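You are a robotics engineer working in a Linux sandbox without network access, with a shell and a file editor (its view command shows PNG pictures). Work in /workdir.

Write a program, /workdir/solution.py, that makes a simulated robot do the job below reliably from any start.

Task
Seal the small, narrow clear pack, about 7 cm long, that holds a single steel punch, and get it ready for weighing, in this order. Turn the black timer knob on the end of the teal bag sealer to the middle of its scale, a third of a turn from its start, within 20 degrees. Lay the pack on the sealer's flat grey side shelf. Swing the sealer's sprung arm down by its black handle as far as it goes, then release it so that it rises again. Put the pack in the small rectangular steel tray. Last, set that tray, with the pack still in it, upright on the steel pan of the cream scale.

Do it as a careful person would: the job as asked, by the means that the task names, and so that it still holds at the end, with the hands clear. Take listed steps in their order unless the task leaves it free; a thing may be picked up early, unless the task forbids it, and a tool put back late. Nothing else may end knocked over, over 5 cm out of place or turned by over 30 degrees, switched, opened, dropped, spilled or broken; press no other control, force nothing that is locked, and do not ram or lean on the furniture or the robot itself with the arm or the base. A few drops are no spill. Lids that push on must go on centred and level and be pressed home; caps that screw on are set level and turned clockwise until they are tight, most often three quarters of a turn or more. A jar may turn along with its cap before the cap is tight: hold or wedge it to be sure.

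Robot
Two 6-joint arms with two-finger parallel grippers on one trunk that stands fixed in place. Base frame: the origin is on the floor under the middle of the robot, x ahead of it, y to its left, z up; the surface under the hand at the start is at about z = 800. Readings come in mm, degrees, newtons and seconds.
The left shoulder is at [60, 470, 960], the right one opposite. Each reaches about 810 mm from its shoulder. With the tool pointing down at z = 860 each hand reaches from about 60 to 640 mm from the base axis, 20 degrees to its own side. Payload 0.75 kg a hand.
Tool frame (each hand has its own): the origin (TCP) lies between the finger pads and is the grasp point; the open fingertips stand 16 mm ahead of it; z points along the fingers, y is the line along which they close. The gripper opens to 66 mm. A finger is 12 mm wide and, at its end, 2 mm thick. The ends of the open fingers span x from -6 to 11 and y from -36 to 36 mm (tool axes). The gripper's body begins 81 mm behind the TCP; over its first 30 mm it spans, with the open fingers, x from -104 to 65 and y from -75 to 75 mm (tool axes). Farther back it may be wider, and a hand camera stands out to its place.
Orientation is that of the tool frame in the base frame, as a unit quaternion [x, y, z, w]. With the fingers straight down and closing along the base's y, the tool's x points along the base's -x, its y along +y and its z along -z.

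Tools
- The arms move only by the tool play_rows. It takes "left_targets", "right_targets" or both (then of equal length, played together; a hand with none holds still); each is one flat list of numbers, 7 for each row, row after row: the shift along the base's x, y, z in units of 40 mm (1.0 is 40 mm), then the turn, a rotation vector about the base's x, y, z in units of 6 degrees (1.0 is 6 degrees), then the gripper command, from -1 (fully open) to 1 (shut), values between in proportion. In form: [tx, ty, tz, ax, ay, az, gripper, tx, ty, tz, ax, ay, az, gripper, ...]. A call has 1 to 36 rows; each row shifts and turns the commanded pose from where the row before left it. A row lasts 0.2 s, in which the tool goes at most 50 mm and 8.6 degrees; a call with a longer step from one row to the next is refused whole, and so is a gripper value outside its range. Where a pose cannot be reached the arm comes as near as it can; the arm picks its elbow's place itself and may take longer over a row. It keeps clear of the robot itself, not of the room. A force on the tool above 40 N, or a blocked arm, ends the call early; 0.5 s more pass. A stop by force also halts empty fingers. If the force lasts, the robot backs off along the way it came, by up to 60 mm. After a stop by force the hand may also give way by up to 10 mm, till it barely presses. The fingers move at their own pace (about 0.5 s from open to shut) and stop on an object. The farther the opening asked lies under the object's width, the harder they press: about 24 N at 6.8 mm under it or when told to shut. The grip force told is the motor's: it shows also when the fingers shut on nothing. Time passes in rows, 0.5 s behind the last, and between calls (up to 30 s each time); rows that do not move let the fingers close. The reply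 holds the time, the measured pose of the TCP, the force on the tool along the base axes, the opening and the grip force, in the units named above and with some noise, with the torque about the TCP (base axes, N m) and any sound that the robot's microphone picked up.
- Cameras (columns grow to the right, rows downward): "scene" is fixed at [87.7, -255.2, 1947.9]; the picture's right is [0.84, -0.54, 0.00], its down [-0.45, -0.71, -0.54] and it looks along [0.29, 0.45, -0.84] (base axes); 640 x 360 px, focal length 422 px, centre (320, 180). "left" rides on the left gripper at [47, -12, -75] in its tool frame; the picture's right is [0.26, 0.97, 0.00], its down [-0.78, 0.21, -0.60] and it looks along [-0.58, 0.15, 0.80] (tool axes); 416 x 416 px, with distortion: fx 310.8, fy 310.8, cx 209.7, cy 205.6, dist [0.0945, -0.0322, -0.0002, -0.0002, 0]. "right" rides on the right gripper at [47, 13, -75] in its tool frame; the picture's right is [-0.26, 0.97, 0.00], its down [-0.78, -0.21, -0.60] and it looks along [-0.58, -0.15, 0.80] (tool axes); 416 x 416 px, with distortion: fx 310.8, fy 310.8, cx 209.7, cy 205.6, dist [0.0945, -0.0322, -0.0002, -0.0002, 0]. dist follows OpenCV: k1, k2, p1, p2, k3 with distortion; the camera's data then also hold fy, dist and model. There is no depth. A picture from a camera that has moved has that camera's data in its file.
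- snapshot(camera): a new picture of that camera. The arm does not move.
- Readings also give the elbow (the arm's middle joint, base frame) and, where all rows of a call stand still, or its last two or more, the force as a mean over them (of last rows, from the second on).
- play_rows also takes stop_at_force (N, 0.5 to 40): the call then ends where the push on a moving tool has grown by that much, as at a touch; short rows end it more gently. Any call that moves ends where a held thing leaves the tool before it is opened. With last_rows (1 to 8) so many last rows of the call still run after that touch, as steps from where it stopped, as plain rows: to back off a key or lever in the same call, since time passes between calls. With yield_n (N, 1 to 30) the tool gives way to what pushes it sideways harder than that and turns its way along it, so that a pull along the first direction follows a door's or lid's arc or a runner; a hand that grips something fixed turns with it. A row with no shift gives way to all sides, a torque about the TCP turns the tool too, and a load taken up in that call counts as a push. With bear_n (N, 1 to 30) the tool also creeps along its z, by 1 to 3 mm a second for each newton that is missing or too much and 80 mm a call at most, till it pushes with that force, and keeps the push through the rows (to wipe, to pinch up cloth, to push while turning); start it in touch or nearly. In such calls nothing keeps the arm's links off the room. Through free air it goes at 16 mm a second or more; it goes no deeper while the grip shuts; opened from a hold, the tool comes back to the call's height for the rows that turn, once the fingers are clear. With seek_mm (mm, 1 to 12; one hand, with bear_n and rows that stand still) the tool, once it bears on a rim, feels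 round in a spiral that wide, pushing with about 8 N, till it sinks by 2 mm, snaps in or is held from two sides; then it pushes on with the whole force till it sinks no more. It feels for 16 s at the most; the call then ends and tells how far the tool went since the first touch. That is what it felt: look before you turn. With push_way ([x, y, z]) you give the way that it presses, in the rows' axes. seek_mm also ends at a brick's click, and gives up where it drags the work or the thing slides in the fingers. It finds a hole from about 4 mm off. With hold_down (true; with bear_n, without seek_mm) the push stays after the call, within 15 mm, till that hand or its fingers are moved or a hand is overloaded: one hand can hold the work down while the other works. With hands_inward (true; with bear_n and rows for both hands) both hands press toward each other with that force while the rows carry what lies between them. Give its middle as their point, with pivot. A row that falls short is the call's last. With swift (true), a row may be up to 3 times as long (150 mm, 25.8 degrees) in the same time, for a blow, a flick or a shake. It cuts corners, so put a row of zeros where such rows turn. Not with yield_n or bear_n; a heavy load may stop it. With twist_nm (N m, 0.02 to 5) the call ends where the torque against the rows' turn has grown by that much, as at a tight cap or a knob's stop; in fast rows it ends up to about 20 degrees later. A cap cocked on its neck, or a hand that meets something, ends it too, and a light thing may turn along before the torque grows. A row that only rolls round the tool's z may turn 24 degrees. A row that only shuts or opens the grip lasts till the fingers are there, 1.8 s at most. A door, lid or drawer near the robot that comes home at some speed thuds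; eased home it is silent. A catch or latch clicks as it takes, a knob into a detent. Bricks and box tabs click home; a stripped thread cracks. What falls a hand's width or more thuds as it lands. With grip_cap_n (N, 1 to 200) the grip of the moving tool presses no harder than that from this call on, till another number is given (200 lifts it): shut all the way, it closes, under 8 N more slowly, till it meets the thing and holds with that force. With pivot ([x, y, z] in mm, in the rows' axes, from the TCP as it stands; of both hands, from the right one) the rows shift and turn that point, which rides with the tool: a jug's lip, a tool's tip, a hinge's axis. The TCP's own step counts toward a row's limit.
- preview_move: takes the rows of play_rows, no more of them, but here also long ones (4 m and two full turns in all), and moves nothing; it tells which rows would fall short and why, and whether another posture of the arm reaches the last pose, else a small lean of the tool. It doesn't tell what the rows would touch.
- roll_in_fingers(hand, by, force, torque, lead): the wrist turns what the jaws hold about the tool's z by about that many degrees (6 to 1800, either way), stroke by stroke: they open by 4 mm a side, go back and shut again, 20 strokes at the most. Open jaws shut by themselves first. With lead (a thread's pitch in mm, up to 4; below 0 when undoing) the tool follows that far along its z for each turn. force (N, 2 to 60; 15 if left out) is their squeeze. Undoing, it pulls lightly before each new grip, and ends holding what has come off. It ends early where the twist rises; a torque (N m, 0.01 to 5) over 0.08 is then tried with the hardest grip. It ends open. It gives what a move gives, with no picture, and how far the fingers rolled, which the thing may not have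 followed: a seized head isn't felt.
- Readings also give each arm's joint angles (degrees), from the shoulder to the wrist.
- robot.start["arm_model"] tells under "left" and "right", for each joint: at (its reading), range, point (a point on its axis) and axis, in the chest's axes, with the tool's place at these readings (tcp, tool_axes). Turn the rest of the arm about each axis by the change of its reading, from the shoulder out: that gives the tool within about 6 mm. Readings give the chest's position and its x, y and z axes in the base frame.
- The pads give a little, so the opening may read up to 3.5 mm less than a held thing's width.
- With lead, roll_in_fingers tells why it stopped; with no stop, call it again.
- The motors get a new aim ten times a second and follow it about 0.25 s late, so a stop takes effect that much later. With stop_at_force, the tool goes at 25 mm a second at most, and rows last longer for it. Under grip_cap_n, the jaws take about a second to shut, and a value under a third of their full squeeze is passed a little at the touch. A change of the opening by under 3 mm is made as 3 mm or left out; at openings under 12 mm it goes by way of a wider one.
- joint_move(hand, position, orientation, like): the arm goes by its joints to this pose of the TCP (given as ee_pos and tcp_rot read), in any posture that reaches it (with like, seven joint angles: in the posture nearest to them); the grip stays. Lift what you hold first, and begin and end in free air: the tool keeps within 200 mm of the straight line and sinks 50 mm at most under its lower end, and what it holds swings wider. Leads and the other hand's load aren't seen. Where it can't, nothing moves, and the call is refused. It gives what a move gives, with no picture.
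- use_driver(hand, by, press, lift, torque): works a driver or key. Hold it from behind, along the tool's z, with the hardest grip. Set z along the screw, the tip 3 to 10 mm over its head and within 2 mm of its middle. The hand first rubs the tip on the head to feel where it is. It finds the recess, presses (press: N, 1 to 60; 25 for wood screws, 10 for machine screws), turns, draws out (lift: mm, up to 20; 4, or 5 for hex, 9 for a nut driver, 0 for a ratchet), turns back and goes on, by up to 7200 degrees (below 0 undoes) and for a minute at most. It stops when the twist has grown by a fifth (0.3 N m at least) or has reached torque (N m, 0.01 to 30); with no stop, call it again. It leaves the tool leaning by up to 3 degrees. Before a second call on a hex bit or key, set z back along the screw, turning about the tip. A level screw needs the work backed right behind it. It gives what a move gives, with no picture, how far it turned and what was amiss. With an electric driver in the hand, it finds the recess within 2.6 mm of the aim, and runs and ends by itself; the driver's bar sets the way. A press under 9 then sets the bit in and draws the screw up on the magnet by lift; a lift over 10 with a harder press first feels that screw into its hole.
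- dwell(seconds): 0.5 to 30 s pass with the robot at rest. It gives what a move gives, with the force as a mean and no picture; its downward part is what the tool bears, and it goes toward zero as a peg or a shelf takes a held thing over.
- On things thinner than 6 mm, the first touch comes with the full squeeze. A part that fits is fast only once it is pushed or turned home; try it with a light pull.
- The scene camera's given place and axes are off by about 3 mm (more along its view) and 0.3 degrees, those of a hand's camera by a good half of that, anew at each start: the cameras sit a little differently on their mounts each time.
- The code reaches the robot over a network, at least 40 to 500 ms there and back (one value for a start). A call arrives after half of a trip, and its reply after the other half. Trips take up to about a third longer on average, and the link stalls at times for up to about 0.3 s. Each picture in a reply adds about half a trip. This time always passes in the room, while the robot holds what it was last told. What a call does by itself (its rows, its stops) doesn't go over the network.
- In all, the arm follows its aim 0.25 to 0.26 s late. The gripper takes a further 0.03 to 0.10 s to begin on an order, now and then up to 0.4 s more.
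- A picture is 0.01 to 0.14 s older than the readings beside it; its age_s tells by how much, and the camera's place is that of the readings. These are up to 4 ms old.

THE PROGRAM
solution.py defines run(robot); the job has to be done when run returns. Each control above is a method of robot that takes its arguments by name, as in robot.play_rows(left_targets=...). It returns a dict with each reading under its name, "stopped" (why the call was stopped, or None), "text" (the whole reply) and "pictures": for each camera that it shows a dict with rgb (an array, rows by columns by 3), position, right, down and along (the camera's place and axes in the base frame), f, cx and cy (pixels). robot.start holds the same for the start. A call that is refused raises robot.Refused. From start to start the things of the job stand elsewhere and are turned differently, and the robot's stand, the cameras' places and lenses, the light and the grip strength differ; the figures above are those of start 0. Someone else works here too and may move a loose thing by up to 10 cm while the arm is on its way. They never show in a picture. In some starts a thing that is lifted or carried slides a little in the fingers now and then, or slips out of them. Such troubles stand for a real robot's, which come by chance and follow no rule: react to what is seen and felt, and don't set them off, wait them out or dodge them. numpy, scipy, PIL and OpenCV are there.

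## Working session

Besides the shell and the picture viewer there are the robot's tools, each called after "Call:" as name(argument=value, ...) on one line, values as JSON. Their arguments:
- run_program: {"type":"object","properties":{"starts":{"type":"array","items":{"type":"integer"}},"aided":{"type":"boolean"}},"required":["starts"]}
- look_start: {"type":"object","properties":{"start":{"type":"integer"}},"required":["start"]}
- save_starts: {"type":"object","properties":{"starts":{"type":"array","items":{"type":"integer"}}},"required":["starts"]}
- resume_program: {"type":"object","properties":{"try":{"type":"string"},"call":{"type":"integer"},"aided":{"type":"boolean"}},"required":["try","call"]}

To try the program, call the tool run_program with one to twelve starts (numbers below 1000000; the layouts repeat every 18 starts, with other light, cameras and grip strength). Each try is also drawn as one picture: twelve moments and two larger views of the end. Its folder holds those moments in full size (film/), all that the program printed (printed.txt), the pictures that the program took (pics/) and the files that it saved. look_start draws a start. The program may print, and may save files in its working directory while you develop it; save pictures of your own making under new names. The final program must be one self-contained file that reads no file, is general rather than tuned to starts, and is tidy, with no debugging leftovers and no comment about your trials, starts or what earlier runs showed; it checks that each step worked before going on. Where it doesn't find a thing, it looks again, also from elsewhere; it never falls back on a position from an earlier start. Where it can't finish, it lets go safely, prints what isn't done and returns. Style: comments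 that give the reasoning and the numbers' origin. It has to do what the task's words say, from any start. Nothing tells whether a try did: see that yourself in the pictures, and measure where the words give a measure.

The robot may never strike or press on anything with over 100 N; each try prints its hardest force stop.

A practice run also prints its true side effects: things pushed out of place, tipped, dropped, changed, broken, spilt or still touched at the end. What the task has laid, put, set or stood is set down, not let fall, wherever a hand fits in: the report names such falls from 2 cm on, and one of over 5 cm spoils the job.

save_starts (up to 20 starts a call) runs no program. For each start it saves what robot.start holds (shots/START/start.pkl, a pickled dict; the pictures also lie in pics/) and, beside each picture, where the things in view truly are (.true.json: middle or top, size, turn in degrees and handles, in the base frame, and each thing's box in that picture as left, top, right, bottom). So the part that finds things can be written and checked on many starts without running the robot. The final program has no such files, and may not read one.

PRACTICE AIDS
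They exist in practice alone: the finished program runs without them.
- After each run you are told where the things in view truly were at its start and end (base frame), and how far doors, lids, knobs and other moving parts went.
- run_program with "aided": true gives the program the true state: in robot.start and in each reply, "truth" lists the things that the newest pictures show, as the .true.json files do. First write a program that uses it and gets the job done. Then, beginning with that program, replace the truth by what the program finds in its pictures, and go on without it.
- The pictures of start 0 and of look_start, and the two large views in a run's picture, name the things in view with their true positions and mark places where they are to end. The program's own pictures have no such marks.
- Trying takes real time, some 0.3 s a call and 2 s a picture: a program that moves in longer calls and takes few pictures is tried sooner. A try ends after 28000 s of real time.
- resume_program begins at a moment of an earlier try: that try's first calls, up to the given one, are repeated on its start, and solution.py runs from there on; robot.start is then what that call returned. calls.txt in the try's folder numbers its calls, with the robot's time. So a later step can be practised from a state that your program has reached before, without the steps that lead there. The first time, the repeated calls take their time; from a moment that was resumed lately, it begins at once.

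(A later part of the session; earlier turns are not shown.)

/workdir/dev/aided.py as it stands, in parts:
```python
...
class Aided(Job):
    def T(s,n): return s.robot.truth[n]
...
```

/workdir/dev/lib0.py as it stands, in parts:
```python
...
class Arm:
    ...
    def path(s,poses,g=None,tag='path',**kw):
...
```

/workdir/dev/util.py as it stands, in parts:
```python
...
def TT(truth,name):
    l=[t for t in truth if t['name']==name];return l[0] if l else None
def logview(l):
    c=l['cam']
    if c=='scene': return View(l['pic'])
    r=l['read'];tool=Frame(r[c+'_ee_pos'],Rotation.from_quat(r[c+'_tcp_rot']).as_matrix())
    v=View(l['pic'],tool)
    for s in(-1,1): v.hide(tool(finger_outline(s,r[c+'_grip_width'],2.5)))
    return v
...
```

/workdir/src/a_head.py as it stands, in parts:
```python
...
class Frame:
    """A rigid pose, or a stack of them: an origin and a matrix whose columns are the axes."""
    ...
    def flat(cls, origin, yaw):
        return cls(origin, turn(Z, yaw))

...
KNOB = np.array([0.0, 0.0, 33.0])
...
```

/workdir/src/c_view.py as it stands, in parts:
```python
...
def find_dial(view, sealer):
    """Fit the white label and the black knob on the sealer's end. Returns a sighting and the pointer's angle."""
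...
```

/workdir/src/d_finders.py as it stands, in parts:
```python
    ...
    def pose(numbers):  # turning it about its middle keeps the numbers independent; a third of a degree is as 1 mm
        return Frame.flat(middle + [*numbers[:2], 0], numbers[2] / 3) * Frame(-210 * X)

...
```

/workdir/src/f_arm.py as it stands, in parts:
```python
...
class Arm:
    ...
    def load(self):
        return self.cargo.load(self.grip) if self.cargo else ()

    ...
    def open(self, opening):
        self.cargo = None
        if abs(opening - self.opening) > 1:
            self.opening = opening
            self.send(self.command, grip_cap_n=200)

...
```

```bash
cd /workdir && cat src/e_planning.py src/f_arm.py
```

```text
# ---------------------------------------------------------------------------- planning

HOVER = 40.0  # height above a grip from which the hand goes straight down, and to which it lifts


class Choices:
    """A stack of poses, each with a cost. A cost of 1 is about that of a pose at some limit."""

    def __init__(self, poses, costs):
        self.poses, self.costs = poses, np.asarray(costs, float)


def flat_choices(frame, spots, yaws):
    """Every pairing of a spot (x, y, z, cost) with a yaw (degrees, cost), both given in a frame."""
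    table = np.array([(*spot, *yaw) for spot in spots for yaw in yaws], float)
    return Choices(frame * Frame.flat(table[:, :3], table[:, 4]), table[:, 3] + table[:, 5])


def leaning_grips(places, floor):
    """Grips at places (x, y, yaw, cost) of a thing, with the fingertips down on its floor.

    The hand leans along the thing only, so that its jaws stay upright. Leaning gives it reach, but
    from 45 degrees on its camera comes down to the surface.
    """
    x, y, yaw, cost, pitch = np.array([(*place, pitch) for place in places for pitch in range(0, 51, 5)], float).T
    axes = tool_axes(yaw, pitch)
    origins = np.c_[x, y, 0 * x] - 8 * axes[:, :, 2]  # the part of the pads that grips lies 8 mm ahead of the TCP
    origins[:, 2] = floor - axes[:, 2] @ (6, 0, 16)
    return Choices(Frame(origins, axes), cost)


class Cargo:
    """A thing to be carried.

    Slack lists by how much (skew, tilt, roll) the hand may take it off its proper grip. The fingers come
    at it by opening, hold it with force and then stand within held; they let go to release. It fills balls.
    """

    def __init__(self, name, grips, slack, opening, force, held, release, balls):
        self.name, self.grips = name, grips
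        skew, tilt, roll = np.array(slack, float).T
        self.slack = Choices(Frame([0, 0, 0], turn(Z, skew) @ turn(X, roll) @ turn(Y, tilt)),
                             np.abs(skew) / 20 + np.abs(tilt) / 25 + np.abs(roll) / 10)
        self.opening, self.force, self.held, self.release = opening, force, held, release
        self.balls = np.array(balls, float)

    def load(self, grip):
        return np.c_[grip.local(self.balls[:, :3]), self.balls[:, 3]]


# The pack is soft and keeps a dent from about 7 N on; at 5 N the fingers stand 11 to 15 mm apart on it.
# It turns into line as they shut, and in so light a grip it tips level as it is set down.
PACK = Cargo("pack", leaning_grips([(0, 0, 0, 0), (0, 0, 180, 0)], 0.0),
             grid((-15, 0, 15), (-15, 0, 15), (-20, -10, 0, 10, 20)),
             opening=56, force=5, held=(4, 32), release=30, balls=[(x, 0, 15, 15) for x in (-24, 0, 24)])
# The tray is wider than the jaws, so they pinch a wall; held by a long wall it droops least.
TRAY = Cargo("tray", leaning_grips([(0, side * (TRAY_HALF[1] - 1), yaw, 0) for side in (-1, 1) for yaw in (0, 180)]
                                   + [(side * (TRAY_HALF[0] - 1), 0, yaw, 1.5) for side in (-1, 1) for yaw in (90, 270)],
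                                   TRAY_FLOOR), [(0, 0, 0)],
             opening=24, force=200, held=(1, 8), release=20,
             balls=[(x * TRAY_HALF[0], y * TRAY_HALF[1], 3, 3) for x, y in grid((-1, 0, 1), (-1, 0, 1))])


def lean(tools):
    """By how much the fingers lean forward from straight down."""
    return np.degrees(np.arctan2(-tools.axes[..., 2, 0], -tools.axes[..., 2, 2]))


def rate_poses(hand, tools, opening, boxes, touching=()):
    """Postures for a stack of tool poses and their costs, by wrist side, with nearness to boxes counted in."""
    joints, costs = postures(hand, tools)
    able = np.isfinite(costs)
    if able.any():
        costs[able] += 2 * unease(clearance(hand, joints[able], opening, boxes, touching), 25)
    return joints, costs


def rate_grips(hand, things, grips, opening, boxes, touching):
    """Postures and costs, by (wrist side, grip, thing's pose), for hovering over a thing and going down to it."""
    grip, thing = np.indices((len(grips), len(things.poses))).reshape(2, -1)
    tools = things.poses[thing] * grips[grip]
    joints, above = postures(hand, tools + HOVER * Z)
    costs = np.maximum(above, rate_poses(hand, tools, opening, boxes, touching)[1]) + things.costs[thing]
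    costs += ((lean(tools) - 15) / 55) ** 2
    return joints.reshape(2, len(grips), -1, 6), costs.reshape(2, len(grips), -1)


def level_ways(start, end):
    """Corners of ways between two hovering poses that turn mainly about the upright, the plainest first."""
    spin = wrap(bearing(end.axes[:, 1]) - bearing(start.axes[:, 1]))
    for rise, back in ((0, 0), (0, 60), (45, 0), (80, 0), (0, 140), (80, 100)):
        for degrees in (spin, spin - 360 * np.sign(spin)):
            if abs(degrees) < 250:
                height = max(start.origin[2], end.origin[2]) + rise
                first, last = (Frame([*pose.origin[:2], height], pose.axes) for pose in (start, end))
                yield [first, Frame((first.origin + last.origin) / 2 - back * X, turn(Z, degrees / 2) @ start.axes), last, end]


def plan_way(hand, joints, end, opening, boxes, load):
    """Corners of a level way from a posture to a pose of the tool that keeps arm and load clear, or None."""
    start = forward(hand, joints)[1]
    need = min(12.0, clearance(hand, joints[None], opening, boxes, load=load)[0] - 3)
    for corners in level_ways(start, end):
        along = follow(hand, joints, start.through(corners, 10, 3))
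        if along is not None and clearance(hand, along, opening, boxes, load=load).min() > need:
            return corners
    return None


SUPPORTS = ("bench", "shelf", "scale", "tray", "pack")  # what the fingertips may come down on or beside


def supports(poses, boxes):
    """Names of the boxes that things so placed lie on or in."""
    return [name for name in SUPPORTS if name in boxes and (boxes[name].distance(poses.origin) < 6).any()]


def plan_placing(hand, joints, cargo, grip, goals, boxes):
    """For a hand that hovers with its cargo: the best of the goals and the way to above it, or None."""
    targets, costs = rate_grips(hand, goals, Frame.join([grip]), cargo.release, boxes, supports(goals.poses, boxes))
    side = int(joints[4] < 0)
    costs = costs[side, 0] + np.abs(targets[side, 0] - joints).max(axis=1) / 400
    for index in np.argsort(costs)[:min(5, np.isfinite(costs).sum())]:
        goal = goals.poses[index]
        corners = plan_way(hand, joints, goal * grip + HOVER * Z, cargo.release, boxes, cargo.load(grip))
        if corners:
            return goal, corners
    return None


class Plan:
    """Which hand takes a thing by which grip; tool is its pose then, and joints its posture hovering above."""

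    def __init__(self, cost, hand, joints, grip, tool):
        self.cost, self.hand, self.joints, self.grip, self.tool = cost, hand, joints, grip, tool


def plan_taking(cargo, pose, goals, boxes, hands=HANDS, extra=lambda tools: 0.0):
    """The best way to take a thing so that it can then be carried to one of the goals, or None.

    Extra gives further costs for a stack of tool poses.
    """
    starts = Choices(pose * cargo.slack.poses, cargo.slack.costs)
    grips, plans = cargo.grips.poses, []
    for hand in hands:
        joints, taking = rate_grips(hand, starts, grips, cargo.opening, boxes, supports(starts.poses, boxes))
        placing = rate_grips(hand, goals, grips, cargo.release, boxes, supports(goals.poses, boxes))[1].min(axis=2)
        costs = taking + (placing + cargo.grips.costs + extra(pose * grips))[..., None]
        plans += [Plan(costs[side, g, s], hand, joints[side, g, s], grips[g], starts.poses[s] * grips[g])
                  for side, g, s in np.argwhere(np.isfinite(costs))]
    for plan in sorted(plans, key=lambda plan: plan.cost)[:25]:
        if plan_placing(plan.hand, plan.joints, cargo, plan.grip, goals, boxes):
            return plan
    return None


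def with_onward_costs(cargo, stops, goals, boxes, most=np.inf):
    """The stops, each dearer by what it will cost to take the thing from there on to the goals."""
    onward = stops.costs + most
    for hand in HANDS:
        taking = rate_grips(hand, stops, cargo.grips.poses, cargo.opening, boxes,
                            supports(stops.poses, boxes))[1]
        placing = rate_grips(hand, goals, cargo.grips.poses, cargo.release, boxes, supports(goals.poses, boxes))[1]
        onward = np.minimum(onward, (taking + (placing.min(axis=2) + cargo.grips.costs)[..., None]).min(axis=(0, 1)))
    return Choices(stops.poses, onward)


def bench_goals(sealer, cargo, boxes):
    """Free places on the bench between the robot and the scale, where a thing can change hands or grip."""
    goals = flat_choices(sealer, [(x, y, 0, 0) for x, y in grid((10, 60, 110), range(-480, -150, 60))],
                         [(yaw, 0) for yaw in range(0, 360, 30)])
    outline = goals.poses(cargo.balls[:, None, :3])
    gap = np.min([box.distance(outline) for name, box in boxes.items() if name != "bench"], axis=(0, 1))
    return Choices(goals.poses, unease(gap - cargo.balls[0, 3] - 10, 30))


def shelf_goals(sealer):
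    """On the shelf's middle or a little toward the robot: 35 mm or more from its rim and clear of the jaws."""
    spots = [(x, y, SHELF_Z, (189 - x) / 150 + (-85 - y) / 100) for x in (145, 165, 189) for y in (-110, -85)]
    return flat_choices(sealer, spots, [(yaw, 0) for yaw in range(0, 360, 15)])


def tray_goals(tray):
    """Lengthwise in the tray, whose floor leaves the pack 21 mm at each end and 16 at each side."""
    yaws = [(end + skew, (skew / 16) ** 2) for end in (0, 180) for skew in (-16, -8, 0, 8, 16)]
    return flat_choices(tray, [(x, 0, TRAY_FLOOR, abs(x) / 25) for x in (-8, 0, 8)], yaws)


def pan_goals(scale):
    """Near the pan's middle: within 21 mm of it the tray stays on the pan however it is turned."""
    spots = [(0, 0, PAN_Z, 0)] + [(*spot, PAN_Z, 0.4) for spot in ring(15.0, np.arange(0, 360, 45))]
    return flat_choices(scale, spots, [(yaw, 0) for yaw in range(0, 360, 15)])


def knob_tool(sealer, pitch, twist, back):
    """The tool with its pads on the knob, turned with it by twist, then drawn back along the fingers."""
    # The knob is too low for a level hand. With the pads' middle 6 mm in front of the knob's, the leaning
    # fingers cover most of it and stay 4 mm off the panel.
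    return sealer * Frame(KNOB - 6 * X, turn(X, twist) @ tool_axes(0, pitch)) * Frame(-(8 + back) * Z)


def plan_knob(sealer, boxes):
    """Hand, wrist side, pitch and middle twist with which strokes of 60 degrees come easiest."""
    options = []
    for hand, pitch, middle in itertools.product(HANDS, (40, 45, 50, 55), (-15, -8, 0, 8, 15)):
        tools = Frame.join([knob_tool(sealer, pitch, middle + twist, back) for back, twist in
                            [(back, twist) for back in (0, 30) for twist in range(-30, 31, 10)] + [(70, 0)]])
        joints, costs = rate_poses(hand, tools, 44, boxes, ("knob", "body", "bench"))
        spread = np.ptp(joints, axis=1).max(axis=1)  # large where the wrist would have to go round its stop
        costs = costs.max(axis=1) + (spread / 150) ** 4 + abs(middle) / 30 + abs(pitch - 50) / 20
        options += [(costs[side], hand, side, pitch, middle) for side in (0, 1)]
    cost, *choice = min(options)
    if cost > 20:
        raise Trouble("no hand reaches the knob")
    return choice


def handle_tool(sealer, axes, swing):
    """The tool with its shut fingertips on top of the handle, when that is swung down by so much."""
    return Frame(sealer(HINGE + turn(-Y, swing) @ (HANDLE_TOP - HINGE)) - 16 * axes[:, 2], axes)


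def plan_lever(sealer, boxes):
    """Hand, posture above the handle and tool axes with which the sealer's arm is easiest to press."""
    yaw, pitch = grid(range(-90, 91, 15), (0, 10, 20, 30)).T
    axes, options = tool_axes(sealer.yaw + yaw, pitch), []
    for hand in HANDS:
        rated = [rate_poses(hand, Frame.join([handle_tool(sealer, a, swing) for a in axes]), 0,
                            {**boxes, **sealer_parts(sealer, max(swing, 0))}, ("handle", "lever", "jaw", "body"))
                 for swing in (-9, 0, 8, 16, LEVER_SWING)]
        joints, costs = (np.array(part) for part in zip(*rated))
        costs = costs.max(axis=0) + np.ptp(joints, axis=0).max(axis=2) / 100 + (pitch / 40) ** 2 + np.abs(yaw) / 200
        side, best = np.unravel_index(costs.argmin(), costs.shape)
        options.append((costs[side, best], hand, joints[0, side, best], axes[best]))
    cost, *choice = min(options)
    if np.isinf(cost):
        raise Trouble("no hand reaches the handle")
    return choice


# ----------------------------------------------------------------------------- the arms

class Arm:
    """One arm. Its joints stick and sag, so it keeps track of the commanded pose beside the pose as read."""

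    def __init__(self, robot, hand):
        self.robot, self.hand = robot, hand
        self.opening = WIDE_OPEN  # as commanded
        self.cargo = self.grip = None  # what it holds, and the tool's pose in that thing's frame
        self.read(robot.start)
        self.mount = self.pose.inverse() * View(robot.start["pictures"][hand]).eye

    def read(self, reply, command=None):
        self.pose = Frame(reply[f"{self.hand}_ee_pos"], Rotation.from_quat(reply[f"{self.hand}_tcp_rot"]).as_matrix())
        self.joints = np.delete(reply[f"{self.hand}_joint angles"], 2) * JOINT_SIGNS[self.hand]  # the third is a dummy
        self.width = reply[f"{self.hand}_grip_width"]
        self.force = np.array(reply[f"{self.hand}_wrist_force"])
        self.stopped = reply.get("stopped")
        self.command = self.pose if command is None or self.stopped else command  # a stop resets the command

    @property
    def side(self):
        return int(self.joints[4] < 0)

    @property
    def load(self):
        return self.cargo.load(self.grip) if self.cargo else ()

    def holds(self, cargo):
        return cargo.held[0] < self.width < cargo.held[1]

    def send(self, commands, **options):
        """Play a row for each of a stack of commanded poses."""
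        poses = Frame.join([self.command, commands])
        turns = turn_vector(poses.axes[1:] @ poses.axes[:-1].swapaxes(1, 2))
        rows = np.c_[np.diff(poses.origin, axis=0) / 40, turns / 6, np.full(len(turns), 1 - 2 * self.opening / WIDE_OPEN)]
        for first in range(0, len(rows), 36):
            part = rows[first:first + 36]
            self.read(self.robot.play_rows(**{f"{self.hand}_targets": part.ravel().tolist()}, **options), poses[first + len(part)])
            if self.stopped:
                break
        let_go = "left the tool" in (self.stopped or "")
        if self.cargo and (let_go or not self.holds(self.cargo)):
            name, self.cargo = self.cargo.name, None
            raise Trouble(f"the {name} slipped out of the fingers")
        if self.stopped and not let_go and "stop_at_force" not in options:
            raise Trouble(f"the {self.hand} arm was {self.stopped}")

    def play(self, *corners, mm=18, degrees=4.5, **options):
        """Move in straight lines through poses. The steps leave a row room for crossing the bands of friction."""
        joints = postures(self.hand, Frame.join([self.command, self.pose, self.pose.through(corners, mm, degrees)]))[0][self.side]
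        commands = forward(self.hand, leading(self.hand, joints[1:], wrap(joints[0] - joints[1])))[1]
        self.send(self.command.through([commands[i] for i in range(len(commands))], 48, 8.4), **options)

    def reach(self, goal, within=5.0, mm=18):
        """Move straight to a pose and correct what is left over."""
        for _ in range(4):
            if self.pose.distance(goal) < within and self.pose.angle(goal) < 1 + within / 2:
                break
            self.play(goal, mm=mm)
        if self.pose.distance(goal) > 20:
            raise Trouble(f"the {self.hand} hand does not get where it should")

    def go(self, joints, boxes):
        """Take up a posture by a free way. Short legs keep the robot's own planner on that way."""
        corners = [self.joints, *route(self.hand, self.joints, joints, self.opening, boxes)]
        for start, end in zip(corners, corners[1:]):
            for posture in leading(self.hand, between(start, end, 75), 0):
                tool = forward(self.hand, posture)[1]
                self.read(self.robot.joint_move(
                    hand=self.hand, position=tool.origin.tolist(), orientation=Rotation.from_matrix(tool.axes).as_quat().tolist(),
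                    like=np.insert(posture * JOINT_SIGNS[self.hand], 2, 0).tolist()), tool)
                if self.stopped:
                    raise Trouble(f"the {self.hand} arm was {self.stopped}")

    def open(self, opening):
        self.cargo = None
        if abs(opening - self.opening) > 1:
            self.opening = opening
            self.send(self.command, grip_cap_n=200)

    def shut(self, force):
        self.opening = 0.0
        for _ in range(4):  # a light grip shuts slowly
            before = self.width
            self.send(self.command, grip_cap_n=force)
            if before - self.width < 1:
                break

    def press_down(self, tool, lowest, give):
        """Go down the upright through a pose by small steps, until the hand stays behind by give.

        Returns by how much it did, or None if it got down to the height lowest. The force reading is mostly
        friction, 4 to 6 N on the way down, but a hand that is under way follows each further step in full
        until it meets something. From then on each mm that it stays behind is about 1.7 N.
        """
        behind = []
        while self.pose.origin[2] > lowest and len(behind) < 30:
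            aim = self.pose.origin[2] - 3
            self.play(tool + (aim - tool.origin[2]) * Z)
            behind.append(self.pose.origin[2] - aim)
            if sum(behind[-4:]) > give and behind[-1] > 1.5 and self.force[2] > 7.5:
                return sum(behind[-4:])
        return None

    def lower(self, tool, level):
        """Come down from above a pose until the fingertips, or what they hold, rest on a level.

        Returns by how much they met something before that level, as read.
        """
        tips = tool(grid((-6, 6), (-self.width / 2, self.width / 2), (16,)))
        tool = tool + (level - tips[:, 2].min()) * Z
        for height in (24, 11):  # heights read up to 9 mm wrong
            self.play(tool + height * Z, mm=8, stop_at_force=22)
        pressed = self.press_down(tool, tool.origin[2] - 18, 3.5)
        if pressed is None:
            raise Trouble(f"the {self.hand} hand met nothing where it came down")
        early = self.pose.origin[2] - tool.origin[2]
        self.send(self.command + (pressed + 3) * Z)  # takes the push off without lifting the hand
        return early

    def masked(self, view, tool):
        """Mark where fingers and load hide the room from the hand's camera."""
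        view.tool = tool
        for side in (-1, 1):
            view.hide(tool(finger_outline(side, self.width, 2.5)))
        if self.cargo:
            view.hide(tool(self.grip.local(grid((-48, 48), (-16, 16), (-3, 34)))))
        return view

    def view(self):
        view = View(self.robot.snapshot(camera=self.hand)["pictures"][self.hand])
        return self.masked(view, view.eye * self.mount.inverse())

    def vantages(self, points, axes, distance, boxes):
        """Poses with one of these tool axes from which the camera sees points well, the best first, with postures."""
        view = View(self.robot.start["pictures"][self.hand])
        self.masked(view, view.eye * self.mount.inverse())
        centre = points.mean(axis=0)
        spots = grid(range(-80, 21, 20), range(-60, 61, 20), distance * np.array([1, 1.25, 1.6, 2.1]))  # of centre, tool frame
        which, spot = np.indices((len(axes.costs), len(spots))).reshape(2, -1)
        tools = Frame(centre, axes.poses.axes[which]) * Frame(-spots[spot])
        seen = view.sees(view.tool((points - tools.origin[:, None]) @ tools.axes)).mean(axis=1)
        ray = centre + np.linspace(0.25, 1, 6)[:, None, None] * (tools(self.mount.origin) - centre)
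        blocked = np.any([box.distance(ray) < 8 for name, box in boxes.items() if name not in ("bench", "pack", "tray")], axis=(0, 1))
        joints, costs = postures(self.hand, tools)
        costs += axes.costs[which] + 8 * (1 - seen) + 4 * blocked + 1.5 * np.linalg.norm(spots[spot], axis=1) / distance
        if self.cargo:
            costs[1 - self.side] = np.inf
        side, index = np.unravel_index(np.argsort(costs, axis=None)[:min(1500, np.isfinite(costs).sum())], costs.shape)
        if not len(index):
            return []
        joints = joints[side, index]
        gap = clearance(self.hand, joints, self.width, boxes, load=self.load)
        costs = costs[side, index] + 2 * unease(gap - 14, 16) + np.abs(joints - self.joints).max(axis=1) / 300
        return [(tools[index[i]], joints[i]) for i in np.argsort(costs)[:8] if np.isfinite(costs[i])]
```

```bash
cd /workdir && cat src/g_job.py dev/aided.py dev/util.py dev/mont.py dev/tscene.py dev/lag.py dev/tplan.py
```

```text
# ------------------------------------------------------------------------------ the job

PARKED = np.array([0.0, -19, 91, 0, 108, 0])  # high, and outside the scene camera's view of the work
WORK_MIDDLE, WORK_RADIUS = np.array([470.0, 0.0, BENCH_Z]), 380.0  # all of the bench that the hands reach between them


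class Job:
    def __init__(self, robot):
        self.robot = robot
        self.arms = {hand: Arm(robot, hand) for hand in HANDS}
        self.sealer = self.scale = self.tray = self.pack = None

    def boxes(self, *without):
        boxes = dict(FURNITURE, **(sealer_parts(self.sealer) if self.sealer is not None else {}))
        for name, shape in (("scale", scale_box), ("tray", tray_box), ("pack", pack_box)):
            if getattr(self, name) is not None:
                boxes[name] = shape(getattr(self, name))
        return {name: box for name, box in boxes.items() if name not in without}

    def park(self, *but):
        for arm in self.arms.values():
            if arm not in but and np.abs(arm.joints - PARKED).max() > 6:
                arm.go(PARKED, self.boxes())

    def arm(self, hand):
        """The arm that is to work next, with the other one out of its way."""
        self.park(self.arms[hand])
        return self.arms[hand]

    # ---- looking

    def scene(self):
        view = View(self.robot.snapshot(camera="scene")["pictures"]["scene"])
        for arm in self.arms.values():
            centres, radii, _ = arm_balls(arm.hand, arm.joints[None], arm.width, arm.load)
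            view.hide_balls(centres[:, 0], radii + 10)
        view.hide(FURNITURE["deck"].corners(10))
        return view

    def aim_camera(self, arm, points, distance, like):
        """Bring a hand's camera to see points from about so far beyond the fingertips, facing as like does."""
        facing = bearing(like.axes[:, 1]) - 90
        if arm.cargo:  # it must stay level
            turns = np.array([0, -20, 20, -45, 45])
            axes = Choices(Frame([0, 0, 0], turn(Z, turns) @ like.axes), np.abs(turns) / 40)
        else:  # from steeply above, a wrong height misleads least
            turns, pitch = grid((0, -20, 20, -45, 45, -90, 90, 180), (5, 20, 35, 45)).T
            axes = Choices(Frame([0, 0, 0], tool_axes(facing + turns, pitch)),
                           np.abs(turns) / 40 + np.abs(pitch - 20) / 30 + np.abs(pitch - lean(like)) / 60)
            arm.open(WIDE_OPEN)
        boxes = self.boxes(arm.cargo and arm.cargo.name)
        for tool, joints in arm.vantages(points, axes, distance, boxes):
            if not arm.cargo:
                arm.go(joints, boxes)
                return arm.view()
            corners = plan_way(arm.hand, arm.joints, tool, arm.width, boxes, arm.load)
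            if corners:
                self.follow(arm, corners)
                return arm.view()
        raise Trouble(f"the {arm.hand} hand cannot get a view")

    # ---- carrying

    @staticmethod
    def follow(arm, corners):
        for corner in corners:
            arm.reach(corner, 8)

    def plan(self, cargo, goals, hands=HANDS, like=None):
        def extra(tools):
            costs = np.zeros(len(tools))
            if like is not None:  # a grip like the one that the hand has looked from
                costs += np.linalg.norm(turn_vector(tools.axes @ like.axes.T), axis=1) / 90
            if cargo is TRAY and self.pack is not None:  # the wall that leaves the inner finger most room
                costs += 2 * np.clip(1 - (pack_box(self.pack).distance(tools([0, 0, 14]))) / 20, 0, 2) ** 2
            return costs

        boxes = self.boxes("pack", cargo.name)
        return plan_taking(cargo, getattr(self, cargo.name), goals, boxes, hands, extra)

    def take(self, cargo, goals):
        """Look closely at a thing, grip it so that it can be brought to the goals, and lift it.

        Returns the arm and the goals; where no grip will do for them, these are places to change grip.
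        """
        for _ in range(4):
            aims, plan = goals, self.plan(cargo, goals)
            if plan is None:
                boxes = self.boxes("pack", cargo.name)
                aims = with_onward_costs(cargo, bench_goals(self.sealer, cargo, boxes), goals, boxes)
                plan = self.plan(cargo, aims)
            if plan is None:
                raise Trouble(f"no hand can get at the {cargo.name}")
            arm, believed = self.arm(plan.hand), getattr(self, cargo.name)
            (self.watch_pack if cargo is PACK else self.watch_tray)(arm, plan.tool)
            if getattr(self, cargo.name).distance(believed) < 35:
                plan = self.plan(cargo, aims, [arm.hand], plan.tool)
                if plan:
                    break
        else:
            raise Trouble(f"the {cargo.name} is not where a hand can take it")

        arm.go(plan.joints, self.boxes(*{"pack"} & {cargo.name}))
        arm.open(cargo.opening)
        arm.reach(plan.tool + HOVER * Z, 3)
        early = arm.lower(plan.tool, getattr(self, cargo.name).origin[2] + TRAY_FLOOR * (cargo is TRAY))
        if early > 13:
            raise Trouble(f"a finger came down on the {cargo.name}")
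        arm.shut(cargo.force)
        if not arm.holds(cargo):
            raise Trouble(f"the fingers missed the {cargo.name}")
        arm.cargo, arm.grip = cargo, plan.grip
        arm.reach(plan.tool + (HOVER + early) * Z, 6, mm=10)
        return arm, aims

    def put(self, arm, goals):
        """Carry what an arm holds to the best of the goals, set it down and lift the hand off."""
        cargo = arm.cargo
        placing = plan_placing(arm.hand, arm.joints, cargo, arm.grip, goals, self.boxes("pack", cargo.name))
        if placing is None:
            raise Trouble(f"there is no way to carry the {cargo.name}")
        goal, corners = placing
        self.follow(arm, corners)
        arm.reach(corners[-1], 3)
        arm.lower(goal * arm.grip, goal.origin[2] + TRAY_FLOOR * (cargo is TRAY))
        if cargo is TRAY and self.pack is not None:
            self.pack = goal * self.tray.inverse() * self.pack
        setattr(self, cargo.name, goal)
        arm.open(cargo.release)
        arm.reach(arm.pose + (HOVER + 10) * Z, 8, mm=10)

    # ---- the steps

    def set_timer(self):
        hand, side, pitch, middle = plan_knob(self.sealer, self.boxes())
        arm = self.arm(hand)
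        arm.open(WIDE_OPEN)
        arm.go(postures(hand, Frame.join([knob_tool(self.sealer, pitch, middle, 70)]))[0][side, 0], self.boxes())
        sealer, pointer = self.read_dial(arm, self.sealer)
        for _ in range(7):
            if abs(pointer) < 7:  # the middle of the scale is straight up; the pointer is read to about 5 degrees
                arm.reach(knob_tool(sealer, pitch, middle, 70), 10)
                return
            twists = middle + np.linspace(-0.5, 0.5, 11) * np.clip(-pointer, -62, 62)
            # The hand's error changes with its posture, so it looks again as it stands to grip.
            arm.reach(knob_tool(sealer, pitch, twists[0], 32), 3)
            sealer, _ = self.read_dial(arm, sealer)
            arm.open(44)
            for back, within in ((14, 2.5), (0, 1.5)):
                arm.reach(knob_tool(sealer, pitch, twists[0], back), within, mm=8)
            arm.shut(20)
            if abs(arm.width - 2 * KNOB_RADIUS) < 6:
                # The fingers have centred the hand on the knob; the turn goes on from there.
                held = sealer + (arm.pose.origin - knob_tool(sealer, pitch, twists[0], 0).origin)
                arm.play(*[knob_tool(held, pitch, twist, 0) for twist in twists[1:]], degrees=4)
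            arm.open(44)
            arm.reach(arm.pose * Frame(-32 * Z), 8, mm=10)
            arm.open(WIDE_OPEN)
            sealer, pointer = self.read_dial(arm, sealer)
        raise Trouble("the knob does not come to the middle")

    def swing_lever(self):
        hand, joints, axes = plan_lever(self.sealer, self.boxes())
        arm = self.arm(hand)
        arm.go(joints, self.boxes())
        self.look_at_handle(arm)
        arm.shut(10)

        def arc(start, end):
            return [handle_tool(self.sealer, axes, swing) for swing in np.linspace(start, end, 6)[1:]]

        arm.reach(handle_tool(self.sealer, axes, -5), 2)
        arm.play(*arc(-5, 8), *arc(8, 19), mm=8)
        # A clear 7 mm of staying behind tells the stop from the spring.
        bottom = handle_tool(self.sealer, axes, LEVER_SWING)
        pressed = arm.press_down(bottom, bottom.origin[2] - 20, 7)
        depth = arm.pose.origin[2] - bottom.origin[2]
        arm.play(*arc(LEVER_SWING, 0), mm=10)  # going up with it keeps it from springing
        arm.reach(handle_tool(self.sealer, axes, -9), 8)
        self.park()
        if pressed is None or depth > 12:
            raise Trouble("the sealer's arm did not go down to its stop")

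import pickle,traceback,time
np.set_printoptions(suppress=True,precision=1,linewidth=250)
LOG=[];CALLS=[]
class Spy:
    def __init__(s,r): s.r=r;s.start=r.start;s.Refused=r.Refused;s.last=r.start;s.truth={t['name']:t for t in r.start.get('truth',[])};s.tag='';s.n=0
    def __getattr__(s,name):
        def f(**kw):
            r=getattr(s.r,name)(**kw);s.n+=1
            for t in r.get('truth') or []: s.truth[t['name']]=t
            if name=='snapshot':
                c=kw['camera'];LOG.append(dict(tag=s.tag,cam=c,pic=r['pictures'][c],read={k:v for k,v in s.last.items() if k not in('pictures','truth')},truth=list(s.truth.values()),info=dict(INFO)));print(s.n,'snap',len(LOG)-1,c,s.tag);return r
            h=kw.get('hand') or ('left' if 'left_targets' in kw else 'right')
            d=np.array(r[h+'_ee_pos'])-s.last[h+'_ee_pos'];s.last=r
            c=np.reshape(kw[h+'_targets'],(-1,7))[:,:3].sum(0)*40 if name=='play_rows' else np.array(kw['position'])-r[h+'_ee_pos'] if 'position' in kw else ''
            import sys;fr=sys._getframe(1);who=[]
            while fr and len(who)<3:
                if fr.f_code.co_name not in('play','send','<listcomp>'): who.append(fr.f_code.co_name)
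                fr=fr.f_back
            CALLS.append((s.n,name,h,kw,{k:v for k,v in r.items() if k not in('pictures','truth')},who))
            print(f"{s.n} {r['clock']:.1f} {h[0]} {name[:4]} {'<'.join(who[:2])}",np.array(r[h+'_ee_pos']),'cmd',c,'got',d,'f',np.array(r[h+'_wrist_force']).round(),'w',r[h+'_grip_width'],np.delete(r[h+'_joint angles'],2).round() if name=='joint_move' else '',(r['stopped'] or '')[:200],*[l for l in r['text'].split('\n') if 'hear' in l or 'short' in l or 'reach' in l])
            return r
        return f
INFO={}
def packpose(t):
    if 'yaw' in t: return Frame.flat(t['centre'],t['yaw']+82)
    c=np.array(t['corners'])[:,:2];c=c-c.mean(0);return Frame.flat(t['centre'],bearing(np.linalg.svd(c)[2][0]))
class Aided(Job):
    def T(s,n): return s.robot.truth[n]
    def true_pack(s):
        p=packpose(s.T('wrapped punch'));z=p.origin[2]
        lv=875 if z>860 and abs(s.sealer.local(p.origin)[1]+90)<80 else 874 if z>860 else 804 if tray_box(s.true_tray()).distance(p.origin)<5 else 800
        return Frame.flat([*p.origin[:2],lv],p.yaw)
    def true_tray(s):
        t=s.T('small parts tray');return Frame.flat([*t['centre'][:2],870 if t['centre'][2]>860 else 800],t['yaw'])
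    def snapscene(s,tag):
        s.robot.tag=tag;return s.scene()
    def note(s,tag,arm):
        s.robot.tag=tag;INFO.clear();INFO.update({n:(getattr(s,n).origin.copy(),getattr(s,n).yaw) for n in('sealer','scale','tray','pack') if getattr(s,n) is not None})
        if arm.cargo: INFO['grip']=(arm.cargo.name,arm.grip.origin.copy(),arm.grip.axes.copy())
    def read_dial(s,arm,sealer):
        s.note('dial',arm);seen,a=find_dial(arm.view(),sealer)
        print('DIAL',seen.pose.origin+KNOB-s.T('sealing time dial')['centre'],seen.tilt,round(seen.support,2),a,'true',s.T('sealing time dial')['now']-120)
        return seen.pose,a
    def look_at_handle(s,arm):
        s.note('handle',arm);arm.view()
    def watch_pack(s,arm,like,ds=(110,55)):
        for d in ds:
            s.note(f'pack{d}',arm);s.aim_camera(arm,s.pack(grid((-45,0,45),(-25,25),(8,))),d,like);s.pack=s.true_pack()
    def watch_tray(s,arm,like):
        s.note('trayheld' if arm.cargo else 'tray',arm);s.aim_camera(arm,s.tray(grid((-70,0,70),(-45,45),(20,))),80,like);s.tray=s.true_tray()
        if not arm.cargo: s.pack=s.true_pack()
def run(robot):
    robot=Spy(robot);j=Aided(robot)
    _shut=Arm.shut
    def shut(a,f):
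        if f in(5,200): j.note('down%d'%f,a);a.view()
        _shut(a,f)
    Arm.shut=shut
    try:
        j.park();v=j.snapscene('survey');j.sealer=find_sealer(v);j.scale=j.sealer+[283,-299,0];j.tray=j.true_tray();j.pack=j.true_pack()
        print('sealer',j.sealer.origin,j.sealer.yaw)
        j.set_timer();j.park();j.sealer=find_sealer(j.snapscene('survey'));print('sealer',j.sealer.origin,j.sealer.yaw)
        g=with_onward_costs(PACK,shelf_goals(j.sealer),tray_goals(j.tray),j.boxes('pack'),6)
        arm,aims=j.take(PACK,g);j.put(arm,aims);j.watch_pack(arm,arm.pose,(70,));j.park();j.snapscene('onshelf');print('PACK',j.sealer.local(j.pack.origin))
        j.swing_lever();j.snapscene('afterlever');j.pack=j.true_pack();j.tray=j.true_tray()
        arm,aims=j.take(PACK,tray_goals(j.tray));like=plan_placing(arm.hand,arm.joints,PACK,arm.grip,aims,j.boxes('pack'))[0]*arm.grip
        j.watch_tray(arm,like);j.put(arm,tray_goals(j.tray));j.park();j.snapscene('intray');j.pack=j.true_pack();j.tray=j.true_tray();print('PACK',j.tray.local(j.pack.origin))
        arm,aims=j.take(TRAY,pan_goals(j.scale));j.snapscene('traylifted');print(j.T('small parts tray'));j.put(arm,aims);j.watch_tray(arm,arm.pose);j.park();j.snapscene('end')
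        print('TRAY',j.scale.local(j.tray.origin),'PACK',j.tray.local(j.pack.origin))
    except Exception: print(traceback.format_exc())
    finally: pickle.dump(LOG,open('log.pkl','wb'));pickle.dump(CALLS,open('calls.pkl','wb'))
import sys,pickle,glob,json,os
sys.path.insert(0,'/workdir/dev')
from mont import mont,lab
exec(''.join(open(f).read() for f in sorted(glob.glob('/workdir/src/*.py'))))
np.set_printoptions(suppress=True,precision=1,linewidth=200)
def TT(truth,name):
    l=[t for t in truth if t['name']==name];return l[0] if l else None
def logview(l):
    c=l['cam']
    if c=='scene': return View(l['pic'])
    r=l['read'];tool=Frame(r[c+'_ee_pos'],Rotation.from_quat(r[c+'_tcp_rot']).as_matrix())
    v=View(l['pic'],tool)
    for s in(-1,1): v.hide(tool(finger_outline(s,r[c+'_grip_width'],2.5)))
    return v
def draw(v,pts,im=None,col=(0,0,255),s=1):
    if im is None:
        im=np.ascontiguousarray(v.rgb[:,:,::-1]).astype(np.uint8);im[v.free<.5,0]=120
        if s!=1: im=cv2.resize(im,None,fx=s,fy=s,interpolation=cv2.INTER_CUBIC)
    for u in v.project(np.reshape(pts,(-1,3))):
        u=(u+.5)*s-.5
        if 0<=u[0]<im.shape[1]-1 and 0<=u[1]<im.shape[0]-1: im[int(round(u[1])),int(round(u[0]))]=col
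    return im
def shot(s):
    d=pickle.load(open(f'/workdir/shots/{s}/start.pkl','rb'));t=json.load(open(f'/workdir/shots/{s}/pics/000_scene.true.json'))['things']
    return d,t
def rect(v,fr,hx,hy,px):
    P=np.stack([*np.meshgrid(np.arange(-hx,hx,px),np.arange(-hy,hy,px),indexing='ij')],-1);P=np.concatenate([P,0*P[...,:1]],-1)
    return cv2.remap(v.rgb,v.project(fr(P)).astype(np.float32),None,cv2.INTER_CUBIC).clip(0,255).astype(np.uint8)
def packpose(t):
    if 'yaw' in t: return Frame.flat(t['centre'],t['yaw']+90)
    c=np.array(t['corners'])[:,:2];c=c-c.mean(0);return Frame.flat(t['centre'],bearing(np.linalg.svd(c)[2][0]))
import pickle,sys,cv2,numpy as np
def mont(ims,cols,out,scale=1):
    h=max(i.shape[0] for i in ims);w=max(i.shape[1] for i in ims)
    ims=[np.pad(i,((0,h-i.shape[0]),(0,w-i.shape[1]),(0,0))) for i in ims]
    while len(ims)%cols: ims.append(np.zeros_like(ims[0]))
    m=np.vstack([np.hstack(ims[i:i+cols]) for i in range(0,len(ims),cols)])
    if scale!=1: m=cv2.resize(m,None,fx=scale,fy=scale,interpolation=cv2.INTER_AREA if scale<1 else cv2.INTER_CUBIC)
    cv2.imwrite(out,m)
def lab(rgb,t):
    im=np.ascontiguousarray(rgb[:,:,::-1]).copy();cv2.putText(im,t,(4,im.shape[0]-8),0,.5,(0,255,255),1);return im
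if __name__=='__main__':
    L=pickle.load(open(sys.argv[1]+'/log.pkl','rb'));key=sys.argv[2]
    mont([lab(l['pic']['rgb'],f"{i} {l['tag']}") for i,l in enumerate(L) if any(l['tag'].startswith(k) for k in key.split(','))],int(sys.argv[4]) if len(sys.argv)>4 else 4,sys.argv[3])
import sys,time;sys.path.insert(0,'/workdir/dev')
from util import *
ims=[]
for s in map(int,sys.argv[1:]):
    d,t=shot(s);v=View(d['pictures']['scene'])
    for h in HANDS:
        c,r,_=arm_balls(h,(np.delete(d[h+'_joint angles'],2)*JOINT_SIGNS[h])[None],66);v.hide_balls(c[:,0],r+10)
    k=np.array(TT(t,'sealer arm')['pivot'])-HINGE
    t0=time.time();f=find_sealer(v);t1=time.time()
    if f is None: print(s,'none');continue
    m=sealer_match(v,v.teal(),f)[1]
    for b in sealer_parts(f).values(): v.hide(b.corners(4))
    sc=find_scale(v,np.array([600,0,0]),330);t2=time.time()
    v.hide(scale_box(sc[0][1]).corners(6))
    tr=find_trays(v,np.array([450,0,800.]),400,np.arange(0,180,4),2.5);t3=time.time()
    v.hide(tray_box(tr[0][1]).corners(5));v.hide(FURNITURE['deck'].corners(10))
    pk=find_packs(v,np.array([450,0,800.]),400);t4=time.time()
    T=TT(t,'small parts tray');P=packpose(TT(t,'wrapped punch'))
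    rank=[i for i,(r,p) in enumerate(pk) if np.linalg.norm((p.origin-P.origin)[:2])<28]
    print(s,(f.origin-k)[:2],round(f.yaw,1),'%.2f'%m,'| scale',(sc[0][1].origin-k-[283,-299,0])[:2],round(sc[0][1].yaw),'%.2f %.2f'%(sc[0][0],sc[1][0]),'| tray',(tr[0][1].origin-T['centre'])[:2],round(wrap(tr[0][1].yaw-T['yaw'],180)),'%.2f %.2f'%(tr[0][0],tr[1][0]),tr[1][1].origin[:2].round(),
      '| pack',rank,(pk[0][1].origin-P.origin)[:2],round(wrap(pk[0][1].yaw-P.yaw,180)),'%.2f %.2f'%(pk[0][0],pk[1][0]),pk[1][1].origin[:2].round(),np.diff([t0,t4]),flush=True)
    im=draw(v,np.zeros((0,3)))
    for i,(r,p) in enumerate(pk[:3]): cv2.putText(im,str(i),tuple(v.project(p.origin).astype(int)),0,.5,(0,0,255))
    ims.append(lab(im[:,:,::-1],str(s)))
mont(ims[:12],3,f'pics/s{sys.argv[1]}.png')
exec(open('/workdir/dev/util.py').read())
def series(run):
    C=pickle.load(open(run+'/calls.pkl','rb'));cmd={};out=[]
    for n,name,h,kw,r,who in C:
        q=np.delete(r[h+'_joint angles'],2)*JOINT_SIGNS[h]
        meas=Frame(r[h+'_ee_pos'],Rotation.from_quat(r[h+'_tcp_rot']).as_matrix())
        if name=='joint_move': cmd[h]=Frame(kw['position'],Rotation.from_quat(kw['orientation']).as_matrix())
        elif name=='play_rows':
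            c=cmd[h]
            for row in np.reshape(kw[h+'_targets'],(-1,7)): c=Frame(c.origin+40*row[:3],turn(6*row[3:6],1)@c.axes)
            cmd[h]=c
        if r['stopped']: cmd[h]=meas
        side=int(q[4]<0);qc=postures(h,Frame.join([cmd[h]]))[0][side,0];qm=postures(h,Frame.join([meas]))[0][side,0]
        J=np.zeros((6,6));t0=forward(h,q)[1]
        for i in range(6):
            t=forward(h,q+0.01*np.eye(6)[i])[1];J[:3,i]=(t.origin-t0.origin)/1000/np.radians(.01);J[3:,i]=np.radians(turn_vector(t.axes@t0.axes.T))/np.radians(.01)
        tau=J.T@np.r_[r[h+'_wrist_force'],r[h+'_wrist_torque']]
        out.append(dict(n=n,name=name,h=h,who=who,q=q,qm=qm,qc=qc,tau=tau,f=np.array(r[h+'_wrist_force']),pos=meas.origin,cpos=cmd[h].origin))
    return out
if __name__=='__main__':
    S=series(sys.argv[1]);a,b=map(int,sys.argv[2:4]);np.set_printoptions(formatter={'float':lambda x:f'{x:5.1f}'});p=None
    for s in S:
        if p and a<=s['n']<=b: print(s['n'],s['h'][0],s['name'][:4],s['who'][0][:6].ljust(6),'dq',s['qm']-p['qm'],'lag',s['qc']-s['qm'],'tau',-s['tau'],'z%.1f'%s['pos'][2],'chk%.1f'%np.abs(s['q']-s['qm']).max())
        p=s
import sys,time;sys.path.insert(0,'/workdir/dev')
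from util import *
def desc(p,cargo,goals,boxes):
    if p is None: return 'NONE'
    g,path=plan_placing(p.hand,p.joints,cargo,p.grip,goals,boxes)
    return f"{p.hand[0]} c{p.cost:.1f} pitch{np.degrees(np.arccos(-p.tool.axes[2,2])):.0f} ->{lean(p.grip):.0f} q4 {p.joints[4]:.0f} {'short' if abs(p.grip.origin[0])>50 else ''}"
rng=np.random.default_rng(int(sys.argv[1]))
for s in range(18):
    d,t=shot(s);k=Frame(np.array(TT(t,'sealer arm')['pivot'])-HINGE);sc=k+[283,-299,0]
    T=TT(t,'small parts tray');tray=Frame.flat(np.array(T['centre'])-10*Z,T['yaw']);P=packpose(TT(t,'wrapped punch'))+-8*Z;P=Frame.flat(P.origin,P.yaw-8)
    B={**FURNITURE,**sealer_parts(k),'scale':scale_box(sc)}
    if int(sys.argv[1]):
        while 1:
            P2=Frame.flat(P.origin+[*ring(rng.uniform(0,100),rng.uniform(0,360)),0],P.yaw+rng.uniform(-30,30));t2=Frame.flat(tray.origin+[*ring(rng.uniform(0,100),rng.uniform(0,360)),0],tray.yaw+rng.uniform(-30,30))
            BB=[b for n,b in B.items() if n!='bench']
            if min(b.distance(x.corners()+[0,0,40*i]).min() for b in BB for x in(pack_box(P2),tray_box(t2)) for i in (0,1))>10 and tray_box(t2).distance(P2.origin)>45 and min(P2.origin[0],t2.origin[0])>k.origin[0]-40: break
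        P,tray=P2,t2
    t0=time.time()
    b={**B,'tray':tray_box(tray)};g=with_onward_costs(PACK,shelf_goals(k),tray_goals(tray),b,6)
    def go(cargo,P,g,b):
        p=plan_taking(cargo,P,g,b);o=''
        if p is None:
            st=with_onward_costs(cargo,bench_goals(k,cargo,b),g,b);p=plan_taking(cargo,P,st,b);o='STOP '+desc(p,cargo,st,b)+' -> '
            if p is None: return o,None
            P=plan_placing(p.hand,p.joints,cargo,p.grip,st,b)[0];p=plan_taking(cargo,P,g,b)
        return o+desc(p,cargo,g,b),p and plan_placing(p.hand,p.joints,cargo,p.grip,g,b)[0]
    o,goal=go(PACK,P,g,b)
    if goal is not None: o+=f' at{k.local(goal.origin)[:2]} {goal.yaw:.0f} | '+go(PACK,goal,tray_goals(tray),b)[0]
    o+=' | '+go(TRAY,tray,pan_goals(sc),B)[0]
    print(s,k.origin[:2],o,'%.1fs'%(time.time()-t0),(P.origin[:2],round(P.yaw),tray.origin[:2],round(tray.yaw)) if 'NONE' in o else '',flush=True)
```

```bash
cd /workdir && ls runs && cat > dev/tdial.py <<'EOF'
import sys,time;sys.path.insert(0,'/workdir/dev')
from util import *
ims=[];rng=np.random.default_rng(0)
for r in sorted(glob.glob('runs/00[89]_*')+glob.glob('runs/01*')):
    if not os.path.exists(r+'/log.pkl'): continue
    L=pickle.load(open(r+'/log.pkl','rb'))
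    for i,l in enumerate(L):
        if l['tag']!='dial' or 'info' not in l: continue
        v=logview(l);T=TT(l['truth'],'sealing time dial')
        s0=Frame.flat(l['info']['sealer'][0],l['info']['sealer'][1])
        t0=time.time();seen,a=find_dial(v,s0);t=time.time()-t0
        print(r[5:],i,seen.pose.origin+KNOB-T['centre'],seen.tilt,'%.2f'%seen.support,a and round(a,1),'true %.1f'%(T['now']-120),'err',a and round(a-T['now']+120,1),'%.1fs'%t,flush=True)
EOF
python3 dev/tdial.py
```

```text
002_start11
003_start0
004_start0
004_start5
006_start2
007_start2
008_start0
008_start1
008_start17
009_start3
009_start5
009_start6
009_start8
010_start11
010_start15
010_start3
010_start7
008_start0 1 [-0.7  4.5  1.2] [-0.2 -1.8  1. ] 0.99 -121.1 true -120.0 err -1.1 0.1s
008_start0 2 [-0.4  2.6  1.6] [-0.2 -2.4  1.1] 0.98 -117.5 true -120.0 err 2.5 0.1s
008_start0 3 [-0.3  3.7  1.6] [-0.4 -2.2  0.4] 1.00 -45.9 true -46.8 err 0.9 0.1s
008_start0 4 [-0.2  3.7  2.1] [-0.4 -2.2  0.3] 0.99 6.9 true 6.8 err 0.1 0.1s
008_start1 1 [ 0.7 -3.8  1.5] [ 2.4 -2.4 -1.9] 0.97 -118.5 true -120.0 err 1.5 0.1s
008_start1 2 [ 0.6 -3.9  1.8] [ 2.3 -2.5 -2.1] 0.97 -115.9 true -120.0 err 4.1 0.1s
008_start1 3 [ 0.2 -3.9  1.8] [ 2.4 -2.5 -1.9] 0.97 -54.6 true -51.8 err -2.8 0.1s
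008_start1 4 [ 0.3 -3.7  1.8] [ 2.4 -2.4 -2. ] 0.99 -1.0 true 4.8 err -5.8 0.1s
008_start17 1 [ 0.3  7.2 -3.7] [ 0.3 -0.5  1.7] 0.99 -123.4 true -120.0 err -3.4 0.1s
008_start17 2 [ 2.5  6.9 -2.5] [ 0.1 -1.2  1.8] 0.98 -120.4 true -120.0 err -0.4 0.1s
008_start17 3 [ 2.2  6.8 -2. ] [ 0.1 -1.2  1.9] 0.98 -48.7 true -49.0 err 0.3 0.1s
008_start17 4 [ 2.7  6.4 -2.2] [ 0.2 -1.   2.1] 1.00 4.6 true 6.0 err -1.4 0.1s
009_start3 1 [-1.  15.6 -4.9] [-0.3  1.1  2.8] 0.97 -121.4 true -120.0 err -1.4 0.1s
009_start3 2 [ 0.4 15.1 -3.4] [-0.3  0.9  3.2] 0.99 -119.1 true -120.0 err 0.9 0.1s
009_start3 3 [ 0.5 14.6 -3.6] [-0.3  0.9  3.5] 0.99 -117.6 true -118.2 err 0.6 0.1s
009_start3 4 [ 0.5 14.9 -3.5] [-0.4  0.8  3.4] 0.98 -111.0 true -111.4 err 0.4 0.1s
009_start3 5 [ 0.5 14.9 -3.2] [-0.4  0.8  3.3] 0.98 -108.0 true -108.8 err 0.8 0.1s
009_start5 1 [ 1.4  9.8 -2.5] [ 2.  -2.   1.6] 0.99 -122.6 true -120.0 err -2.6 0.1s
009_start5 2 [3.9 7.1 3.3] [1.4 2.5 1.1] 0.85 -120.5 true -120.0 err -0.5 0.1s
009_start5 3 [2.2 7.8 0.9] [ 1.4 -2.3  1.2] 0.99 -68.0 true -65.8 err -2.2 0.1s
009_start5 4 [3.1 6.6 4.5] [1.6 2.7 2.2] 0.88 18.8 true 17.8 err 1.0 0.1s
009_start5 5 [3.6 6.7 4.8] [1.5 2.8 2.1] 0.92 -2.5 true -0.8 err -1.7 0.1s
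009_start6 1 [ 4.  10.6 -3.4] [1.1 0.5 1.4] 0.99 -120.6 true -120.0 err -0.6 0.1s
009_start6 2 [ 4.9 11.4 -2.2] [1.  0.3 1.3] 0.98 -119.1 true -120.0 err 0.9 0.1s
009_start6 3 [ 5.1 11.6 -2.7] [1.  0.1 1.3] 1.00 -49.1 true -51.2 err 2.1 0.1s
009_start6 4 [ 4.8 11.6 -2.6] [1.  0.1 1.2] 1.00 -0.2 true -0.6 err 0.4 0.1s
009_start8 1 [ 2.8  2.5 -4.3] [-0.   4.5 -0.5] 0.97 -124.5 true -120.0 err -4.5 0.1s
009_start8 2 [ 3.   1.6 -2.8] [0.2 6.4 1. ] 0.92 -124.2 true -120.0 err -4.2 0.1s
009_start8 3 [ 3.5  2.4 -3.2] [-0.1  6.2  0.4] 0.94 -59.6 true -53.1 err -6.5 0.1s
009_start8 4 [ 3.   1.  -3.4] [0.5 6.  1.5] 0.94 2.2 true 4.4 err -2.2 0.1s
010_start11 1 [  1.5 -29.1   2.8] [-0.5 -4.1 -4.9] 0.95 -120.7 true -120.0 err -0.7 0.1s
010_start11 2 [  9. -29. -10.] [-0.3  0.1 -0.4] 0.56 -104.4 true -120.0 err 15.6 0.1s
010_start11 3 [  6.9 -25.4   5.2] [-0.8 -3.2 -5.5] 0.98 -59.5 true -52.8 err -6.7 0.1s
010_start11 4 [  7.2 -25.2 -11.2] [ 0.5 -1.7 -5.1] 0.60 6.8 true -52.8 err 59.6 0.1s
010_start11 5 [  6.2 -24.8   4.8] [-0.7 -3.7 -6. ] 0.99 3.1 true 5.3 err -2.2 0.1s
010_start15 1 [-1.1 -1.2 -1.8] [ 2.   0.3 -1.9] 0.99 -122.3 true -120.0 err -2.3 0.1s
010_start15 2 [-0.2  1.  -0.9] [ 2.4 -1.5 -1.3] 0.96 -119.9 true -120.0 err 0.1 0.1s
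010_start15 3 [-1.3 -0.5 -2.3] [ 1.5  1.1 -1.8] 0.97 -57.6 true -56.2 err -1.4 0.1s
010_start15 4 [-0.5  0.6 -0.9] [ 2.4 -1.6 -1.3] 0.97 -56.5 true -56.2 err -0.3 0.1s
010_start15 5 [-1.2 -0.5 -2.2] [ 1.6  1.1 -2. ] 0.98 -3.9 true 1.2 err -5.1 0.1s
010_start3 1 [-1.2 15.5 -5.1] [-0.2  1.1  2.9] 0.98 -121.3 true -120.0 err -1.3 0.1s
010_start3 2 [ 6.6 13.2  0.3] [-0.4 -0.8  4.4] 0.96 -117.7 true -120.0 err 2.3 0.1s
010_start3 3 [-4.2 16.6 -4.6] [-0.4  1.8  2.5] 0.97 -55.9 true -59.3 err 3.4 0.1s
010_start3 4 [-3.8 16.5 -4.8] [-0.4  1.   2.5] 0.95 -51.8 true -59.3 err 7.5 0.1s
010_start7 1 [ 4.  13.9 -6.9] [-2.3  0.3  3.1] 0.99 -121.2 true -120.0 err -1.2 0.1s
010_start7 2 [-5.2 11.4  4.8] [-2.7  0.6  3.1] 0.55 62.0 true -120.0 err 182.0 0.1s
010_start7 3 [ 2.2 14.  -6.8] [-2.5 -0.1  2.9] 0.97 -56.9 true -60.2 err 3.3 0.1s
010_start7 4 [-7.3 10.8  4.1] [-2.5 -1.   3.3] 0.59 67.6 true -60.2 err 127.8 0.1s
010_start7 5 [ 2.1 14.3 -6.8] [-2.5 -0.1  3. ] 0.99 -1.3 true -3.9 err 2.6 0.1s
```

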